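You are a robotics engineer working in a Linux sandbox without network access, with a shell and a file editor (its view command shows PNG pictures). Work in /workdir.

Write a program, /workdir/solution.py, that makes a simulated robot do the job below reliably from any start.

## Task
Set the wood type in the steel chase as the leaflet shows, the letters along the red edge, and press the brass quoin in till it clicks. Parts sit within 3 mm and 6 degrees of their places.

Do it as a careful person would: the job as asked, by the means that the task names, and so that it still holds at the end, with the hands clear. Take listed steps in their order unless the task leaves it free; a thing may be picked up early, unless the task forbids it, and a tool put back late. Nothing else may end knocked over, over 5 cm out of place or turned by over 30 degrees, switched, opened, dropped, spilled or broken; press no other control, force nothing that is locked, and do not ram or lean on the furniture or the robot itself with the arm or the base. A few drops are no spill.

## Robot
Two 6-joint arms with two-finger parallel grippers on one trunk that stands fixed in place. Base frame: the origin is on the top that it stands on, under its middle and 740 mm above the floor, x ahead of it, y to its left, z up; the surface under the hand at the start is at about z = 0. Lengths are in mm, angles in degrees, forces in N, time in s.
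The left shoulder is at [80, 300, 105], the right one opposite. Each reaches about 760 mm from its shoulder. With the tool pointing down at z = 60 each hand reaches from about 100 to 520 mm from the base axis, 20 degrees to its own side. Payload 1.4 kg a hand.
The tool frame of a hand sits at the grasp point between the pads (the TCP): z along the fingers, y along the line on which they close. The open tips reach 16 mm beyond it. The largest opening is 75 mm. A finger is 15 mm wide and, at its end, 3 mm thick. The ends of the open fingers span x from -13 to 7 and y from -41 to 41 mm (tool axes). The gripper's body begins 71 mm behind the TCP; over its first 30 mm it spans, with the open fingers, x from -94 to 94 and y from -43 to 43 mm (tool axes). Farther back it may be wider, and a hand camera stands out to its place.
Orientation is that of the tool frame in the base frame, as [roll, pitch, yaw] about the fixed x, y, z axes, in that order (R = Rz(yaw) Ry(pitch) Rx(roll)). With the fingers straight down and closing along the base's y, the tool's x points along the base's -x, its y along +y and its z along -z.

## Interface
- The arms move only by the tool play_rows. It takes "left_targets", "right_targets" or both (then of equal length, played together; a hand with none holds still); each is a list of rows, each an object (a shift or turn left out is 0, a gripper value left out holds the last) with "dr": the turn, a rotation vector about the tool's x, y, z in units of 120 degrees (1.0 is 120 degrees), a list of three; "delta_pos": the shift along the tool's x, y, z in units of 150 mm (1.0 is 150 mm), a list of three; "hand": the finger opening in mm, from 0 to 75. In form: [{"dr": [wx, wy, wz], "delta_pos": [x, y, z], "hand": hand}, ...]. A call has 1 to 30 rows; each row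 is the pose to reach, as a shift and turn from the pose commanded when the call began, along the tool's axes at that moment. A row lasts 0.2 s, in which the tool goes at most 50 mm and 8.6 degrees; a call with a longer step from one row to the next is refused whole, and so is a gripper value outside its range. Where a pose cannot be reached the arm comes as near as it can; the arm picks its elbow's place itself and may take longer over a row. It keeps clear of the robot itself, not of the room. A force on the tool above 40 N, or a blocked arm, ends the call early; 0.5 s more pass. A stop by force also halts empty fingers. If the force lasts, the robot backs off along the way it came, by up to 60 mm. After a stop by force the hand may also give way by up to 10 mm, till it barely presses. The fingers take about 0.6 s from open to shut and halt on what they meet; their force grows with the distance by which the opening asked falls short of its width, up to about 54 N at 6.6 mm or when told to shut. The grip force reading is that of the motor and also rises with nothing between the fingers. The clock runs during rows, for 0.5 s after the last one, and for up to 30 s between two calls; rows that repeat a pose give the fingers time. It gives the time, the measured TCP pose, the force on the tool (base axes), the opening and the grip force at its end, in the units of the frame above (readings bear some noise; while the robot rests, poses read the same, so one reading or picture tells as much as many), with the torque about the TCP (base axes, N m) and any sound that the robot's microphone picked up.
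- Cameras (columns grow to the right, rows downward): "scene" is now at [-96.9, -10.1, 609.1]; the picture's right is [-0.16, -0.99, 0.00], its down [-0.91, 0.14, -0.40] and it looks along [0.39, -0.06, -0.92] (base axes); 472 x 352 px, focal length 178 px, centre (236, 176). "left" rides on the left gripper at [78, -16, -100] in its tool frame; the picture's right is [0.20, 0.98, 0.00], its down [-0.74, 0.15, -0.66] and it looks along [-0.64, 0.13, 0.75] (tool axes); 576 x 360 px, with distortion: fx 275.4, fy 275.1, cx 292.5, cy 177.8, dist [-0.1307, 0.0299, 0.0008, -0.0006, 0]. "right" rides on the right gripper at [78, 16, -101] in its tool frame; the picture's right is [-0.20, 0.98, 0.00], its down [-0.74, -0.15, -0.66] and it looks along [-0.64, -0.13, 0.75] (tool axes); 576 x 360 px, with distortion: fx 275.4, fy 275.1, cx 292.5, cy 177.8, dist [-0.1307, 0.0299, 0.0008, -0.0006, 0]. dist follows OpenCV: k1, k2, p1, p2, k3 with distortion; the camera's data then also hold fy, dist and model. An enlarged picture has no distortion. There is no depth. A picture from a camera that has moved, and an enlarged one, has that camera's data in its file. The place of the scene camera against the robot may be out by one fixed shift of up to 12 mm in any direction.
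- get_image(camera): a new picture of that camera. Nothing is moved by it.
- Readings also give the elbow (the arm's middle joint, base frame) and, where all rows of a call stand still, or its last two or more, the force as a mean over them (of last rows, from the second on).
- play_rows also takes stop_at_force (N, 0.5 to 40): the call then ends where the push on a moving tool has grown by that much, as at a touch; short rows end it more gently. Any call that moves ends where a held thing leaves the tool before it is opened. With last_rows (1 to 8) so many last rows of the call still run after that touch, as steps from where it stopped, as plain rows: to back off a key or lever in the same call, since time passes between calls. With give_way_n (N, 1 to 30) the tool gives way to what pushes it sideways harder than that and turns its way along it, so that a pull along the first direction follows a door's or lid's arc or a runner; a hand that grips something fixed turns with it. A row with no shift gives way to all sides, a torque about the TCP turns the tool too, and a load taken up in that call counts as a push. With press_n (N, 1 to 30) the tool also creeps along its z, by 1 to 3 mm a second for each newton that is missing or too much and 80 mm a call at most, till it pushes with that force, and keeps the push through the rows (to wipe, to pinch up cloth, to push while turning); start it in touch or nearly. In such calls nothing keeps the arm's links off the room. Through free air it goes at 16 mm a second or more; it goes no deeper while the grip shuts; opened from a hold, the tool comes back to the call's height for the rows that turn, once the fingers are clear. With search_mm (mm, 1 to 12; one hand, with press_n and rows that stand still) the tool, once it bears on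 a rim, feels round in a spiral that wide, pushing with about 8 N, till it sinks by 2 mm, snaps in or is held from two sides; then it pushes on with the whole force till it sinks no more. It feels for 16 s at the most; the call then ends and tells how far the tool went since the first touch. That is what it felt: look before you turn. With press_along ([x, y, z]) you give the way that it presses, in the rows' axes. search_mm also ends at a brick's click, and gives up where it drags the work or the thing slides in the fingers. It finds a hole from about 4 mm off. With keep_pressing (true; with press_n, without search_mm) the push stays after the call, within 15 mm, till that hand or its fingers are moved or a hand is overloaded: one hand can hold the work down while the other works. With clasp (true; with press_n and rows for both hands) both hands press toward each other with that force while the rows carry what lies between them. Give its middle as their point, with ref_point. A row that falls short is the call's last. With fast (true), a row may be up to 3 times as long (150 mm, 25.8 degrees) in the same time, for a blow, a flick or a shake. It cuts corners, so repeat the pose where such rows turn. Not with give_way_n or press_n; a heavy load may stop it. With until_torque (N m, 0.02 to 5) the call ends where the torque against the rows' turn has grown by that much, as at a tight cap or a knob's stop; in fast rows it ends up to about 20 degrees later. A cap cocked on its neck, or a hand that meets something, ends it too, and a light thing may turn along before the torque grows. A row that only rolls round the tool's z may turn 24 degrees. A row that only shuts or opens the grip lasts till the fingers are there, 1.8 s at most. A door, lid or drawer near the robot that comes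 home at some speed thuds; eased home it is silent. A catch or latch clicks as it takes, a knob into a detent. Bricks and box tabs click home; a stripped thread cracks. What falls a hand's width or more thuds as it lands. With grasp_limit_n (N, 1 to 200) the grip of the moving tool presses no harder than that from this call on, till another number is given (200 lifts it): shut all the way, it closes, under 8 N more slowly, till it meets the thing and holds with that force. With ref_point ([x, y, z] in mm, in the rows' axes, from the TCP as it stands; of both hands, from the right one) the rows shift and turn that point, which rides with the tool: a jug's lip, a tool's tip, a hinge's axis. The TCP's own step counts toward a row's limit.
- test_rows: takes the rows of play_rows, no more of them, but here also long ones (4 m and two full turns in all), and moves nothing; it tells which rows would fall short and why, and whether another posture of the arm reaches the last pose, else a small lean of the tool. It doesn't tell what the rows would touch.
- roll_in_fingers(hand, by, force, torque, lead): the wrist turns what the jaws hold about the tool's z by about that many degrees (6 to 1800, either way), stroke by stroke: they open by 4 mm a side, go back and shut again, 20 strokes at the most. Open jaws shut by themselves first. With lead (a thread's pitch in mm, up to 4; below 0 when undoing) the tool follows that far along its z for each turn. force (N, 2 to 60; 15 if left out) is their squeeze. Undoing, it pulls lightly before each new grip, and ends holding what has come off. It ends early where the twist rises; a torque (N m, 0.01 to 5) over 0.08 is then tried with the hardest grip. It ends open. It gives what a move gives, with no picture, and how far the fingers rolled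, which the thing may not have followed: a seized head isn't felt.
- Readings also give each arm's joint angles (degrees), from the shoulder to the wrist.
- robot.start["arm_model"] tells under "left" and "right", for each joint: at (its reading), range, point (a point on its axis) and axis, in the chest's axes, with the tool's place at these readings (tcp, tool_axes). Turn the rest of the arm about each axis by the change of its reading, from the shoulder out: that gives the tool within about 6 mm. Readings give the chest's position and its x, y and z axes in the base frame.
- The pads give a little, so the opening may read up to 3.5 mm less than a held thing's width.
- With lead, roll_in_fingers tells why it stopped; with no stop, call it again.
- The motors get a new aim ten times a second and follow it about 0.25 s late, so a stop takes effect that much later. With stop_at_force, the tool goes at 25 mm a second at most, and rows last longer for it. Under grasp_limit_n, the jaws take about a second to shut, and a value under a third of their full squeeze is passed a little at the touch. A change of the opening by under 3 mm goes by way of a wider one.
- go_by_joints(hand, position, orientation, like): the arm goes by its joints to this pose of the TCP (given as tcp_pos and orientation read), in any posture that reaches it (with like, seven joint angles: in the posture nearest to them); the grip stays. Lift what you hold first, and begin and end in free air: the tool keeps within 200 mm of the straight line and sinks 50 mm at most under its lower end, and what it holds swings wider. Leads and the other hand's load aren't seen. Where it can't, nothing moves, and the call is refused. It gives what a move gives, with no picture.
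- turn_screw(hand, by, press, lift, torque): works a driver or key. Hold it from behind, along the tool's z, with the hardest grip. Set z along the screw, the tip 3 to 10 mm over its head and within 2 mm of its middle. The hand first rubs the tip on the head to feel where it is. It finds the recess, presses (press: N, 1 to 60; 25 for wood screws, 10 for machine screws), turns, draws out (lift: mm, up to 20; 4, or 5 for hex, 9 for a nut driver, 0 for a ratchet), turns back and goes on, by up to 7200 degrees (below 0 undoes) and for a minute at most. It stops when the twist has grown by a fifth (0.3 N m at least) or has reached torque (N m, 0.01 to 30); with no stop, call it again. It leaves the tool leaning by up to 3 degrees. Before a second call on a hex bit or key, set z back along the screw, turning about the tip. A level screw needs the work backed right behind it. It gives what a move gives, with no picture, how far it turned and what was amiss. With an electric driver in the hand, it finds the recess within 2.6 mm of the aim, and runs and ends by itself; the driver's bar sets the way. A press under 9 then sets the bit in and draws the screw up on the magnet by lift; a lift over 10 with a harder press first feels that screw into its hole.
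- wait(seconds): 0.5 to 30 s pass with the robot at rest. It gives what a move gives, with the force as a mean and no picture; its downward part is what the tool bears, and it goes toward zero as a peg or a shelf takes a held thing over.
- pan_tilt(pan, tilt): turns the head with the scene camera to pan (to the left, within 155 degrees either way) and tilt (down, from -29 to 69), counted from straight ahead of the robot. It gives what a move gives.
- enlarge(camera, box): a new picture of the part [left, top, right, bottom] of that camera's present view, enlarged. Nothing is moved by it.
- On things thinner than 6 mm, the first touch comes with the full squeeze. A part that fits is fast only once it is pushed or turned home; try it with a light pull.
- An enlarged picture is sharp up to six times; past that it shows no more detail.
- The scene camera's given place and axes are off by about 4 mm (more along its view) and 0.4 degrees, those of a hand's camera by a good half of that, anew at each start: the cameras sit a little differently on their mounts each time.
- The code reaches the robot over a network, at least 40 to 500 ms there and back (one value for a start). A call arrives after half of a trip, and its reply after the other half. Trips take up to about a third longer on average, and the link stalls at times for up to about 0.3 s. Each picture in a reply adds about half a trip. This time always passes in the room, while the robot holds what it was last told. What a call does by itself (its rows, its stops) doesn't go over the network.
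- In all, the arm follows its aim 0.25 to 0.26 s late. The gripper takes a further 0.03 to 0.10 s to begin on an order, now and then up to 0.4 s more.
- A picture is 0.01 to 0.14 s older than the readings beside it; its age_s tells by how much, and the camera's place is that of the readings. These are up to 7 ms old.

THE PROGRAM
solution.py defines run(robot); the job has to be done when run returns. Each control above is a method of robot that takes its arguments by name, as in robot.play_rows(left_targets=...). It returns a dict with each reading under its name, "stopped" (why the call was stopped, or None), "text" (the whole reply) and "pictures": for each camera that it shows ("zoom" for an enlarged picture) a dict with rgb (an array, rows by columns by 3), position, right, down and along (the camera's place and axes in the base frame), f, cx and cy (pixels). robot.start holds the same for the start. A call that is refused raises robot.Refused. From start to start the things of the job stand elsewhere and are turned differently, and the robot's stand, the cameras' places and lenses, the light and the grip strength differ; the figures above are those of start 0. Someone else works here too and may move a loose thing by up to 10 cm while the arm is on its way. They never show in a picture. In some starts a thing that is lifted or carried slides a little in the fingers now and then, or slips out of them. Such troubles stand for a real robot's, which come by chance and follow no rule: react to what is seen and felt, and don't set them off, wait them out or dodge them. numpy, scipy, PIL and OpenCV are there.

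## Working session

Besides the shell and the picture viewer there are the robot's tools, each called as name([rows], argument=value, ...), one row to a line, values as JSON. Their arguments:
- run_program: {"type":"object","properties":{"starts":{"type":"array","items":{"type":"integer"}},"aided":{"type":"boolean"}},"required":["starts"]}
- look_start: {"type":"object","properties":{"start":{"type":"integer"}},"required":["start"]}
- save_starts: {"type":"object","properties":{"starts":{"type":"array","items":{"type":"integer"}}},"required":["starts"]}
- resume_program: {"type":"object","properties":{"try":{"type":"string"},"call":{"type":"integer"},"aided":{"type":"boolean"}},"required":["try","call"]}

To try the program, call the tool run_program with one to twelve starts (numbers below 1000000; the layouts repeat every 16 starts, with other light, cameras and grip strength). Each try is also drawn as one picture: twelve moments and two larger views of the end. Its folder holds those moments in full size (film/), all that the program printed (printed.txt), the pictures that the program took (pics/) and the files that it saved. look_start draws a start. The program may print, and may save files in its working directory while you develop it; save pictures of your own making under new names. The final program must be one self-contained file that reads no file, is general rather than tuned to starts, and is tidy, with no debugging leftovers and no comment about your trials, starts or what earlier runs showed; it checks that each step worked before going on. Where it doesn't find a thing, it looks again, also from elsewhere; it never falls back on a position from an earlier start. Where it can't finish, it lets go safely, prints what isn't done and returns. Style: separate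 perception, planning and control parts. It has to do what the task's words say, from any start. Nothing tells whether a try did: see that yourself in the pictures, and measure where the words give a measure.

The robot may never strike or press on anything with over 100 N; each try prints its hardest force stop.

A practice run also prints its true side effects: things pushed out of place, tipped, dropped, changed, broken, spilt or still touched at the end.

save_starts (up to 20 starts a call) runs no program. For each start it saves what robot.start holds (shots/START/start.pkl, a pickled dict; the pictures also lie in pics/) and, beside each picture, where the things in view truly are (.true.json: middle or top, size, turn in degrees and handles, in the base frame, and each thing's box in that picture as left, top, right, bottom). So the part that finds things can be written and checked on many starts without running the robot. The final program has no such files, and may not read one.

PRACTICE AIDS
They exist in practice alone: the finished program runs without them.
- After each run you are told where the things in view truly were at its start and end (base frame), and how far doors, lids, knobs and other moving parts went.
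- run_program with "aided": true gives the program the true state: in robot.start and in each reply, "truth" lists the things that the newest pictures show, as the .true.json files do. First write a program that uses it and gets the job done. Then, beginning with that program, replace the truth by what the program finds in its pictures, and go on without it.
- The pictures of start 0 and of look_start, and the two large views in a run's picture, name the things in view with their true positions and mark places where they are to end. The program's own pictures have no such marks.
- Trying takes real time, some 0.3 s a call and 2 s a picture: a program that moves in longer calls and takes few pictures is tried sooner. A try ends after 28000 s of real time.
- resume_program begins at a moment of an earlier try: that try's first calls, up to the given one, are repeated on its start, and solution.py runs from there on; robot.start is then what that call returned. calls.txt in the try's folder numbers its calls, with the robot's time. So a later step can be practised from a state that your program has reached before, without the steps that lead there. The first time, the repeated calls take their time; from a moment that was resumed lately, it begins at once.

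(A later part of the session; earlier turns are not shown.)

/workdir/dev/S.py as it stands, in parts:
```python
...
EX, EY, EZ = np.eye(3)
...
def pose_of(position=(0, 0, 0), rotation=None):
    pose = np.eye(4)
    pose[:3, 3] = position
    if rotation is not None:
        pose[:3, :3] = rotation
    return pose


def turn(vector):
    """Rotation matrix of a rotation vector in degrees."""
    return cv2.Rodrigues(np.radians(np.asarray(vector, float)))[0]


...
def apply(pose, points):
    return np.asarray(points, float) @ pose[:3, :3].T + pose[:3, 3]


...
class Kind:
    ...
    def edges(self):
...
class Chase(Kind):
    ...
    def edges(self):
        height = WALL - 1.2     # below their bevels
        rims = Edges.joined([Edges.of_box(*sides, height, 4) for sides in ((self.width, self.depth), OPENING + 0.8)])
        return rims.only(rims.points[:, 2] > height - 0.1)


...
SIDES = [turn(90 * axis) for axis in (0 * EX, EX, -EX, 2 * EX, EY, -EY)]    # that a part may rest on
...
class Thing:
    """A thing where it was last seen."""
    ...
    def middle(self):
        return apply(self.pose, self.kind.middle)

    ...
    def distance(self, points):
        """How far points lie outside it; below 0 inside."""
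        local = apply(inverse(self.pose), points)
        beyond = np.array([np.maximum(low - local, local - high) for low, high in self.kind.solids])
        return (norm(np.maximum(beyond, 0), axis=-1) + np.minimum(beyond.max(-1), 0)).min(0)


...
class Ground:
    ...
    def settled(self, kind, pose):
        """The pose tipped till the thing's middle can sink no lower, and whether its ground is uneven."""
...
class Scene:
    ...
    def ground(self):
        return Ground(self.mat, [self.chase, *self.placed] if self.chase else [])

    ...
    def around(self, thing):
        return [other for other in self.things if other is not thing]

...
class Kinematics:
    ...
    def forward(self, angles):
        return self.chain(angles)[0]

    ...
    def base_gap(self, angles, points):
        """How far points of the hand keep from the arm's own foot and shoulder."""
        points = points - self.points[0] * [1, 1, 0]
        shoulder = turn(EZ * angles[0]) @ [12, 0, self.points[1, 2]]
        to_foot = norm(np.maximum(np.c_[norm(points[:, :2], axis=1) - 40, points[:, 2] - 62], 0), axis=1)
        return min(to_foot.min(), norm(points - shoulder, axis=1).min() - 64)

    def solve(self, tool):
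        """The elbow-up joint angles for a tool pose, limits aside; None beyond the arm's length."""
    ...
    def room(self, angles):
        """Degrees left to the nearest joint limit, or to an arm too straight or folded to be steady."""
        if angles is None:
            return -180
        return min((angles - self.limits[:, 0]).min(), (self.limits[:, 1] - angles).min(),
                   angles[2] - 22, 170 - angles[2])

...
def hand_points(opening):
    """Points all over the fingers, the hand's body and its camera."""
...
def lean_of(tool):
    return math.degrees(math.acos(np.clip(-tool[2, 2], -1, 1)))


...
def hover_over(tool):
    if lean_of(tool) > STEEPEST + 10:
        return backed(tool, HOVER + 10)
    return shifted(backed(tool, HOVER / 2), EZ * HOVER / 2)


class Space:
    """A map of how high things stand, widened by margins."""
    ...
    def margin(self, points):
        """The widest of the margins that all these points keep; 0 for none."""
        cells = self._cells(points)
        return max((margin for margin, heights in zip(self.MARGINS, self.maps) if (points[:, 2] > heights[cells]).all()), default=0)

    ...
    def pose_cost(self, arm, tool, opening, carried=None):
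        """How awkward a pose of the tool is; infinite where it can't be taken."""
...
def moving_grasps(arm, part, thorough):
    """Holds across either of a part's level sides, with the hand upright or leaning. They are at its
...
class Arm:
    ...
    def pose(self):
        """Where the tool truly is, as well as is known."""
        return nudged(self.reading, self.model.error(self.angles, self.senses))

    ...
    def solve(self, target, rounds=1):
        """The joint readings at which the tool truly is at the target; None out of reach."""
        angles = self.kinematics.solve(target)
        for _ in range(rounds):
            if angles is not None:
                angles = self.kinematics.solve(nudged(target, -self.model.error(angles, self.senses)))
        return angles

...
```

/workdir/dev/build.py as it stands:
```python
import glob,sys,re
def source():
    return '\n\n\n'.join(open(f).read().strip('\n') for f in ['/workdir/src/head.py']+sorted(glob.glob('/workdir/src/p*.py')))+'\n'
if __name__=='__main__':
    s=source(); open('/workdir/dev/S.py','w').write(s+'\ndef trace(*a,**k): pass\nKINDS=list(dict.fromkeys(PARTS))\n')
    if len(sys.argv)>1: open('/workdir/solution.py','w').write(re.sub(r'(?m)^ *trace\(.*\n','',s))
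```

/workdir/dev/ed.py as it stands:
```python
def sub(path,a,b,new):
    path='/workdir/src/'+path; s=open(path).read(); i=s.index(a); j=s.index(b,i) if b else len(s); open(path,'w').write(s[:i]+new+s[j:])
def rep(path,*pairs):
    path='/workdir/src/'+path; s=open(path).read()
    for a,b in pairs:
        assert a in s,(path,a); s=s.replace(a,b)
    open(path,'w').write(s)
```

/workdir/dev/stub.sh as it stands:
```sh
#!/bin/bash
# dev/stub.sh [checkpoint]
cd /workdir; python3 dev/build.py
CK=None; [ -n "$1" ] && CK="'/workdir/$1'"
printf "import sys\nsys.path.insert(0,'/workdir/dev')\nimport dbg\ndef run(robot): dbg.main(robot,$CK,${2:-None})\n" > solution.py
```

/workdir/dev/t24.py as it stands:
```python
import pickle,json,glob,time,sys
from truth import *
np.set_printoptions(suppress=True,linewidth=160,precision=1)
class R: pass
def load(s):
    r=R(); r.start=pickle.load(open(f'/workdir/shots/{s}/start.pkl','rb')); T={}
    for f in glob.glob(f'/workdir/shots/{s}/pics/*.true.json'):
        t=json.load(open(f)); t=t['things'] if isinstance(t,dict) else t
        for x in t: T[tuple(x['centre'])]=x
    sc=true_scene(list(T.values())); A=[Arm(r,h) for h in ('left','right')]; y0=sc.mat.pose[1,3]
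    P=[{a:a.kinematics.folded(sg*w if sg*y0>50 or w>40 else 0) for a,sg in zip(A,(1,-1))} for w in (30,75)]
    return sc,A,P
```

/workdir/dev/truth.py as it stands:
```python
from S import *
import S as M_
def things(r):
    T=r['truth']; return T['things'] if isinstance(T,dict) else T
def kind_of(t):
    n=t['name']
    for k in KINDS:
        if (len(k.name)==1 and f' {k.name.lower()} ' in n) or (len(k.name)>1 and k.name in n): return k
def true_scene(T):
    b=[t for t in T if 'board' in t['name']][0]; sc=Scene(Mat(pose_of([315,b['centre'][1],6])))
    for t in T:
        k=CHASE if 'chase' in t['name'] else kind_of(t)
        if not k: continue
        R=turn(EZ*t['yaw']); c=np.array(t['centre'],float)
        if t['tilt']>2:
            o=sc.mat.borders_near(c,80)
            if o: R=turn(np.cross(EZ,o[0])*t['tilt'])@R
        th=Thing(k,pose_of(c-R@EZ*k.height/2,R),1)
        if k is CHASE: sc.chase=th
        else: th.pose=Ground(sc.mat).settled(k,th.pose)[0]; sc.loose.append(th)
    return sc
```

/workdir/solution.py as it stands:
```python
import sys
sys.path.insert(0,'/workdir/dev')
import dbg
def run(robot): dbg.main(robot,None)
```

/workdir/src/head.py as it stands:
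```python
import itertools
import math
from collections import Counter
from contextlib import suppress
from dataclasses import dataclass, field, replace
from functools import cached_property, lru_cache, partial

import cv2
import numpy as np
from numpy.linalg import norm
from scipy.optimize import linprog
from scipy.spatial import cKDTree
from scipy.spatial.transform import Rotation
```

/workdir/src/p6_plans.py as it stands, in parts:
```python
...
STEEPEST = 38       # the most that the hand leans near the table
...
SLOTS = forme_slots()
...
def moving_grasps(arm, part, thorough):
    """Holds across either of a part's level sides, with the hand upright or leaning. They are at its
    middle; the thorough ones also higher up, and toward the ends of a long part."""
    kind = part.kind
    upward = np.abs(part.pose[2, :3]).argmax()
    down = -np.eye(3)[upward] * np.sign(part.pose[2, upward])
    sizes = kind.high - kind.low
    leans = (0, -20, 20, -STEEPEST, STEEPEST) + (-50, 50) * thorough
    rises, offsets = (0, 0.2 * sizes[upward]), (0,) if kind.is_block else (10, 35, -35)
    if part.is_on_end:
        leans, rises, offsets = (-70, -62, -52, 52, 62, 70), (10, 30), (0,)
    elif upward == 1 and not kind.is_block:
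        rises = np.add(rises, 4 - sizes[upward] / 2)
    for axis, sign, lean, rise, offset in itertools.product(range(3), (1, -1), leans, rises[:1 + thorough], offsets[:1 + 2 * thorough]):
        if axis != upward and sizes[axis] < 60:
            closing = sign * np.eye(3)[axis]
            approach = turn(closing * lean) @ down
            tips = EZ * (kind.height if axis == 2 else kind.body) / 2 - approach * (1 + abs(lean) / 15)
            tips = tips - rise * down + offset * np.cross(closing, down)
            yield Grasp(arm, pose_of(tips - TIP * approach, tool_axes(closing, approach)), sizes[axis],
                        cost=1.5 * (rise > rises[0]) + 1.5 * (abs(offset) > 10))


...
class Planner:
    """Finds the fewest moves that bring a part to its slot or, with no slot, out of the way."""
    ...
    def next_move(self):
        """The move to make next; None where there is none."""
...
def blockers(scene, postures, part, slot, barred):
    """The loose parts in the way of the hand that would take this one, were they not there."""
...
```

```bash
cd /workdir/dev && cat > t31.py <<'E'
from t24 import *
sc,A,PP=load(0)
p=[p for p in sc.loose if p.kind is O and p.middle[0]<170][0]
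print(p.pose, [ (t.kind.name,t.middle) for t in sc.things if norm(t.middle-p.middle)<150])
print(A[1].kinematics.limits, A[1].kinematics.points)
for post in PP[1:]:
  sp=Space(sc,post,p)
  for arm in A:
    for g in moving_grasps(arm,p,True):
        tool=p.pose@g.pose; op=g.width+6
        ang=arm.solve(tool); room=arm.kinematics.room(ang)
        if ang is None: continue
        hand=hand_points(round(op))
        if room>-15: print(arm.side,round(lean_of(tool)),tool[:3,2],tool[:3,0],'room',round(room,1),ang,'margin',sp.margin(apply(tool,hand)),'base',round(arm.kinematics.base_gap(ang,apply(arm.kinematics.forward(ang),hand)),1),round(sp.pose_cost(arm,tool,op),1), round(sp.pose_cost(arm,hover_over(tool),op),1))
E
python3 t31.py
```

```text
[[  -1.    -0.2    0.   151. ]
 [   0.2   -1.     0.  -305. ]
 [   0.     0.     1.     0. ]
 [   0.     0.     0.     1. ]] [('O', array([ 151., -305.,   10.])), ('P', array([ 158.5, -235. ,   14.4])), ('bat', array([ 281., -292.,   16.])), ('pumpkin', array([ 221., -211.,   16.]))]
[[-148.  173.]
 [ -88.  118.]
 [   2.  175.]
 [ -88.   88.]
 [   2.  178.]
 [-118.  118.]] [[  60.  -300.    64.1]
 [  80.  -299.8  105. ]
 [ 193.3 -298.7  343.5]
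 [ 444.7 -296.3  363.8]
 [ 483.  -296.   289.2]
 [ 442.9 -296.1  254.5]]
left 38 [-0.1 -0.6 -0.8] [ 0.2  0.8 -0.6] room 24.4 [ 78.3  57.8  46.4  39.4  75.  -19.9] margin 2 base 417.8 inf inf
left 38 [-0.1 -0.6 -0.8] [ 0.2  0.8 -0.6] room 23.3 [ 78.3  57.8  45.3  40.4  75.  -19.9] margin 12 base 417.4 inf inf
left 50 [-0.2 -0.7 -0.6] [ 0.1  0.6 -0.8] room 52.0 [ 76.7  46.5  74.   11.3  70.  -17.6] margin 0 base 415.7 inf 4.0
left 50 [-0.2 -0.7 -0.6] [ 0.1  0.6 -0.8] room 51.5 [ 76.7  46.1  73.5  12.1  70.  -17.6] margin 2 base 415.0 inf 4.0
right 0 [ 0.  0. -1.] [-0.2 -1.   0. ] room 18.0 [ 20.6 -37.3 152.   65.3  90.  -56.4] margin 2 base -24.4 inf inf
right 0 [ 0.  0. -1.] [-0.2 -1.   0. ] room 19.0 [ 20.6 -37.5 151.   66.5  90.  -56.4] margin 12 base -25.4 inf inf
right 20 [ 0.1  0.3 -0.9] [-0.2 -0.9 -0.3] room 16.3 [-17.  -42.7 152.5  71.7  69.8 -94.2] margin 2 base -28.9 inf inf
right 20 [ 0.1  0.3 -0.9] [-0.2 -0.9 -0.3] room 15.2 [-17.  -42.8 151.5  72.8  69.8 -94.2] margin 12 base -29.9 inf inf
right 20 [-0.1 -0.3 -0.9] [-0.2 -0.9  0.3] room 22.2 [ 40.2 -15.7 147.8  64.7 101.9 -35.1] margin 2 base -9.4 inf inf
right 20 [-0.1 -0.3 -0.9] [-0.2 -0.9  0.3] room 21.9 [ 40.2 -16.3 147.   66.1 101.9 -35.1] margin 6 base -10.7 inf inf
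right 38 [ 0.1  0.6 -0.8] [-0.2 -0.8 -0.6] room -14.2 [ -48.6  -25.5  150.8   79.9   59.7 -132.2] margin 2 base -29.1 inf inf
right 38 [ 0.1  0.6 -0.8] [-0.2 -0.8 -0.6] room -14.2 [ -48.6  -26.   149.9   81.3   59.7 -132.2] margin 12 base -28.9 inf inf
right 38 [-0.1 -0.6 -0.8] [-0.2 -0.8  0.6] room 20.9 [ 48.4   6.5 141.9  67.1 107.3 -23.2] margin 0 base 6.0 inf 4.6
right 38 [-0.1 -0.6 -0.8] [-0.2 -0.8  0.6] room 19.5 [ 48.4   5.6 141.4  68.5 107.3 -23.2] margin 0 base 3.7 inf 4.9
right 50 [-0.2 -0.7 -0.6] [-0.1 -0.6  0.8] room 17.7 [ 51.3  20.9 137.2  70.3 109.5 -17.2] margin 0 base 16.5 inf 3.9
right 50 [-0.2 -0.7 -0.6] [-0.1 -0.6  0.8] room 16.6 [ 51.3  20.  137.   71.4 109.5 -17.2] margin 0 base 14.1 inf 4.0
right 0 [ 0.  0. -1.] [0.2 1.  0. ] room 16.6 [-30.5 -41.7 153.4  68.3  90.   72.5] margin 2 base -27.8 inf inf
right 0 [ 0.  0. -1.] [0.2 1.  0. ] room 17.6 [-30.5 -41.9 152.4  69.5  90.   72.5] margin 12 base -28.9 inf inf
right 20 [-0.1 -0.3 -0.9] [ 0.2  0.9 -0.3] room 4.1 [  9.6 -37.6 151.   74.8 108.6 113.9] margin 2 base -29.8 inf inf
right 20 [-0.1 -0.3 -0.9] [ 0.2  0.9 -0.3] room 4.1 [  9.6 -37.8 150.   76.  108.6 113.9] margin 12 base -29.6 inf inf
right 20 [ 0.1  0.3 -0.9] [0.2 0.9 0.3] room 17.9 [-57.7 -23.  152.1  65.7  75.8  43.5] margin 2 base -23.5 inf inf
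right 20 [ 0.1  0.3 -0.9] [0.2 0.9 0.3] room 18.7 [-57.7 -23.6 151.3  67.2  75.8  43.5] margin 12 base -25.0 inf inf
right 38 [ 0.1  0.6 -0.8] [0.2 0.8 0.6] room 21.9 [-69.1   0.4 148.1  65.4  69.7  27.9] margin 2 base -9.5 inf inf
right 38 [ 0.1  0.6 -0.8] [0.2 0.8 0.6] room 21.1 [-69.1  -0.5 147.6  66.9  69.7  27.9] margin 12 base -11.5 inf inf
right 50 [ 0.2  0.7 -0.6] [0.1 0.6 0.8] room 21.2 [-73.   16.3 144.1  66.8  67.3  20.4] margin 0 base 0.6 inf 4.1
right 50 [ 0.2  0.7 -0.6] [0.1 0.6 0.8] room 19.9 [-73.   15.2 143.9  68.1  67.3  20.4] margin 0 base -1.7 inf 4.4
right 20 [ 0.3 -0.1 -0.9] [ 0.9 -0.2  0.3] room -5.1 [120.3 -61.8 163.2  93.1 104.6 -45. ] margin 6 base -53.6 inf inf
right 20 [ 0.3 -0.1 -0.9] [ 0.9 -0.2  0.3] room -6.0 [120.3 -61.7 162.1  94.  104.6 -45. ] margin 12 base -57.3 inf inf
right 38 [ 0.6 -0.1 -0.8] [ 0.8 -0.2  0.6] room 2.9 [152.3 -25.3 167.1  76.4  99.1 -11.7] margin 12 base -55.2 inf inf
right 38 [ 0.6 -0.1 -0.8] [ 0.8 -0.2  0.6] room 3.7 [152.3 -26.6 166.3  78.5  99.1 -11.7] margin 12 base -52.7 inf inf
right 50 [ 0.7 -0.2 -0.6] [ 0.6 -0.1  0.8] room 4.2 [156.2   1.  165.8  64.1  98.3  -7. ] margin 0 base -52.4 inf inf
right 50 [ 0.7 -0.2 -0.6] [ 0.6 -0.1  0.8] room 4.6 [156.2  -0.9 165.4  66.4  98.3  -7. ] margin 0 base -52.2 inf inf
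right 0 [ 0.  0. -1.] [-1.   0.2  0. ] room 21.4 [ -6.3 -29.  148.6  60.4  90.    6.7] margin 2 base -47.7 inf inf
right 0 [ 0.  0. -1.] [-1.   0.2  0. ] room 22.4 [ -6.3 -29.4 147.6  61.7  90.    6.7] margin 12 base -43.6 inf inf
right 20 [ 0.3 -0.1 -0.9] [-0.9  0.2 -0.3] room 13.5 [ -0.  -58.8 156.5  62.1  94.4  12.2] margin 6 base -51.3 inf inf
right 20 [ 0.3 -0.1 -0.9] [-0.9  0.2 -0.3] room 14.5 [ -0.  -58.6 155.5  63.   94.4  12.2] margin 12 base -53.7 inf inf
right 20 [-0.3  0.1 -0.9] [-0.9  0.2  0.3] room 22.4 [ -8.4  -3.4 138.3  65.6  88.4   4.3] margin 2 base -11.8 inf 1.8
right 20 [-0.3  0.1 -0.9] [-0.9  0.2  0.3] room 21.1 [ -8.4  -4.  137.7  66.9  88.4   4.3] margin 12 base -8.1 inf 1.9
right 38 [ 0.6 -0.1 -0.8] [-0.8  0.2 -0.6] room 7.5 [ 44.4 -80.5 160.1  76.8 121.5  50.9] margin 12 base -55.5 inf inf
right 38 [ 0.6 -0.1 -0.8] [-0.8  0.2 -0.6] room 8.3 [ 44.4 -79.7 159.1  77.1 121.5  50.9] margin 12 base -53.1 inf inf
right 38 [-0.6  0.1 -0.8] [-0.8  0.2  0.6] room 14.9 [ -9.3  17.2 128.8  73.1  87.7   3. ] margin 0 base 28.1 inf 3.0
right 38 [-0.6  0.1 -0.8] [-0.8  0.2  0.6] room 13.8 [ -9.3  16.5 128.4  74.2  87.7   3. ] margin 0 base 30.7 inf 3.5
right 50 [-0.7  0.2 -0.6] [-0.6  0.1  0.8] room 9.2 [ -9.6  30.  122.6  78.8  87.4   2.2] margin 0 base 45.7 inf inf
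right 50 [-0.7  0.2 -0.6] [-0.6  0.1  0.8] room 8.3 [ -9.6  29.2 122.4  79.7  87.4   2.2] margin 0 base 42.4 inf inf
```

View /workdir/start0/pics/000_scene.png

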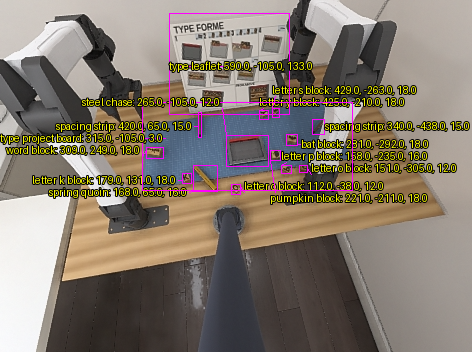

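```bash
cd /workdir/dev && python3 - <<'E'
from ed import *
rep('p6_plans.py',("(0, -20, 20, -STEEPEST, STEEPEST) + (-50, 50) * thorough","(0, -20, 20, -STEEPEST, STEEPEST) + (-29, 29, -45, 45) * thorough"))
E
python3 build.py && cat > t32.py <<'E'
from t24 import *
def plan(sc,PP,p,slot):
    def movers():
        yield p,slot
        yield from ((o,None) for o in blockers(sc,PP[1],p,slot,[]))
    for mover,goal in movers():
        for i,post in enumerate(PP):
            m=Planner(sc,post,mover,goal).next_move()
            if m: return mover,m,i
    return None,None,None
def solve(sc,PP,p,slot):
    txt=slot.kind.name+':'
    for _ in range(7):
        mover,m,i=plan(sc,PP,p,slot)
        if not m: return txt+f'FAIL{p.middle}'
        txt+=('' if mover is p else f'[{mover.kind.name}]')+'w'*i+f"{m.grasp.arm.side[0].upper()}{lean_of(mover.pose@m.grasp.pose):.0f}({m.cost:.0f})"
        if m.rest is None: return txt
        mover.pose=m.rest
        if mover.tilt>45: txt+='E' if mover.is_on_end else 's'
    return txt+'LOOP'
if __name__=='__main__':
  if sys.argv[1]=='plain':
    for s in map(int,sys.argv[2:]):
        sc,A,PP=load(s); out=[]; t0=time.time()
        for slot in SLOTS:
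            P=[p for p in sc.loose if p.kind is slot.kind]
            if not P: continue
            out.append(solve(sc,PP,P[0],slot)); sc.loose.remove(P[0])
        print(s,f'{time.time()-t0:.0f}s',' '.join(out),flush=True)
  else:
    rng=np.random.default_rng(int(sys.argv[2]))
    for n in range(int(sys.argv[3])):
        s=int(rng.integers(16)); sc,A,PP=load(s)
        k=int(rng.choice([6,10,11,11] if sys.argv[1]=='long' else [0,1,2,4,5,7,8,9])); slot=SLOTS[k]
        for sl in SLOTS[:k]:
            P=[p for p in sc.loose if p.kind is sl.kind]
            if P: sc.loose.remove(P[0])
            sc.placed.append(Thing(sl.kind,sc.chase.pose@sl.pose,1))
        P=[p for p in sc.loose if p.kind is slot.kind]
        if not P: continue
        p=P[0]
        for _ in range(100):
            side=int(rng.integers(1,4 if not p.kind.is_block else 6)); R_=turn(EZ*rng.uniform(0,360))@SIDES[side]
            spot=apply(sc.mat.pose,[rng.uniform(-140,120),rng.uniform(-380,380),0])
            p.pose=sc.ground.settled(p.kind,pose_of(spot+EZ*15-R_@p.kind.middle,R_))[0]
            if all(o.distance(apply(p.pose,p.kind.edges.points)).min()>2 for o in sc.around(p)): break
        t0=time.time(); m0=p.middle
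        print(s,m0,'side',side,solve(sc,PP,p,slot),f'{time.time()-t0:.0f}s',flush=True)
E
(timeout 560 python3 t32.py plain 0 6 13 > /tmp/a.txt 2>&1; timeout 500 python3 t32.py block 1 16 >> /tmp/a.txt 2>&1) & timeout 560 python3 t32.py long 1 20 > /tmp/b.txt 2>&1; wait; cat /tmp/a.txt /tmp/b.txt
```

```text
0 10s Y:R0(6)R0(2) K:L0(6)R0(2) O:R29(11)R0(2) O:R0(6)R0(2) P:L30(10)R0(2) S:R20(7)R0(2) strip:L20(7)R0(2) bat:R0(2) word:L0(7)R0(2) pumpkin:R0(7)R0(2) strip:R0(2) quoin:R0(2)
6 6s K:L0(6)R0(2) O:R0(7)R0(2) P:R0(6)R0(2) S:R0(2) strip:R0(3) bat:R0(6)R0(2) word:L9(6)R0(2) pumpkin:R35(10)R0(2) strip:R0(2) quoin:L20(9)R0(3)
13 7s Y:L0(6)L0(2) K:L0(6)L0(2) O:R0(3) O:L0(2) P:R20(7)R0(2) S:R0(6)R0(2) strip:L20(11)L0(2) bat:L0(7)L0(2) word:L20(7)L0(2) pumpkin:R0(2) strip:R0(2) quoin:L0(2)
7 [390.2 126.   14.5] side 5 S:L0(13)sL38(8)L0(2) 1s
10 [ 314.9 -334.4   20. ] side 1 S:R38(9)R0(2) 0s
0 [243.2  85.3  20. ] side 2 P:L38(9)R0(2) 1s
4 [425.  265.8  19. ] side 3 P:L38(23)sL0(15)sL38(9)L0(2) 2s
4 [427.2 107.2  14.5] side 5 S:L38(9)L0(2) 1s
4 [376.9 180.9  20. ] side 1 O:L38(9)L0(2) 0s
12 [396.7 -34.4  21. ] side 1 pumpkin:R38(9)R0(2) 1s
12 [ 383.6 -339.6   16. ] side 4 O:R0(16)sR38(10)R0(2) 1s
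12 [176.8   5.7  20. ] side 2 P:L38(18)sR38(8)R0(2) 1s
7 [248.3 -21.4  16. ] side 4 O:R38(9)L0(2) 1s
11 [414.  143.4  24. ] side 5 bat:L20(16)sR38(9)R0(2) 1s
0 [238.8  99.1  15.2] side 5 P:L38(9)R0(2) 1s
14 [ 389.6 -460.    16.8] side 5 K:R38(8)R0(2) 1s
13 [ 354.7 -249.3   20. ] side 2 K:R38(9)R0(2) 0s
8 [ 284.5 -104.5   19. ] side 3 P:L38(17)sR38(9)L0(2) 1s
7 [421.6  52.   16. ] side 3 quoin:R45(18)EL52(10)L0(2) 2s
15 [281.4  32.7  39. ] side 2 quoin:R38(23)EL52(10)L0(2) 2s
1 [260.7  14.2  15. ] side 3 strip:L45(18)ER52(10)R0(2) 2s
12 [ 370.1 -271.9   15. ] side 3 strip:R29(24)EL62(14)R0(2) 3s
3 [425.  165.8  10. ] side 2 strip:L45(20)EL52(10)L0(2) 1s
4 [427.2 107.2  16. ] side 3 quoin:R38(20)EL52(10)L0(2) 4s
4 [376.9 180.9  10. ] side 1 strip:L38(20)EL52(10)L0(2) 2s
12 [ 294.4 -437.6   13. ] side 2 quoin:R38(23)ER52(10)R0(2) 2s
0 [ 329.2 -287.3   10. ] side 2 strip:R29(28)EL70(17)R0(2) 2s
5 [ 370.8 -272.6   13. ] side 2 quoin:R45(21)ER52(10)R0(2) 1s
8 [379.6 -39.4  16. ] side 3 quoin:R45(18)EL52(10)L0(2) 2s
8 [397.4 469.6  13. ] side 2 quoin:L45(21)EL52(10)L0(2) 1s
3 [ 246.3 -379.6   16. ] side 3 quoin:R20(33)sR38(24)EL52(12)L0(2) 10s
13 [ 248.3 -221.4   13. ] side 1 quoin:R38(21)ER52(10)R0(2) 2s
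11 [ 425.6 -370.6   13. ] side 2 quoin:R45(19)ER52(10)R0(2) 2s
0 [ 328.3 -466.4   10. ] side 2 strip:R45(25)ER52(10)R0(2) 2s
14 [390.  88.  15.] side 3 strip:L45(19)ER52(10)R0(2) 2s
1 [230.   46.8  13. ] side 1 quoin:R45(19)ER52(10)R0(2) 3s
3 [273.9 166.2  10. ] side 2 strip:L29(23)EL52(10)L0(2) 2s
1 [ 400.5 -104.6   13. ] side 2 quoin:R38(20)ER52(10)R0(2) 2s
```

```bash
cd /workdir && dev/stub.sh && cat solution.py
```

```text
import sys
sys.path.insert(0,'/workdir/dev')
import dbg
def run(robot): dbg.main(robot,None,None)
```

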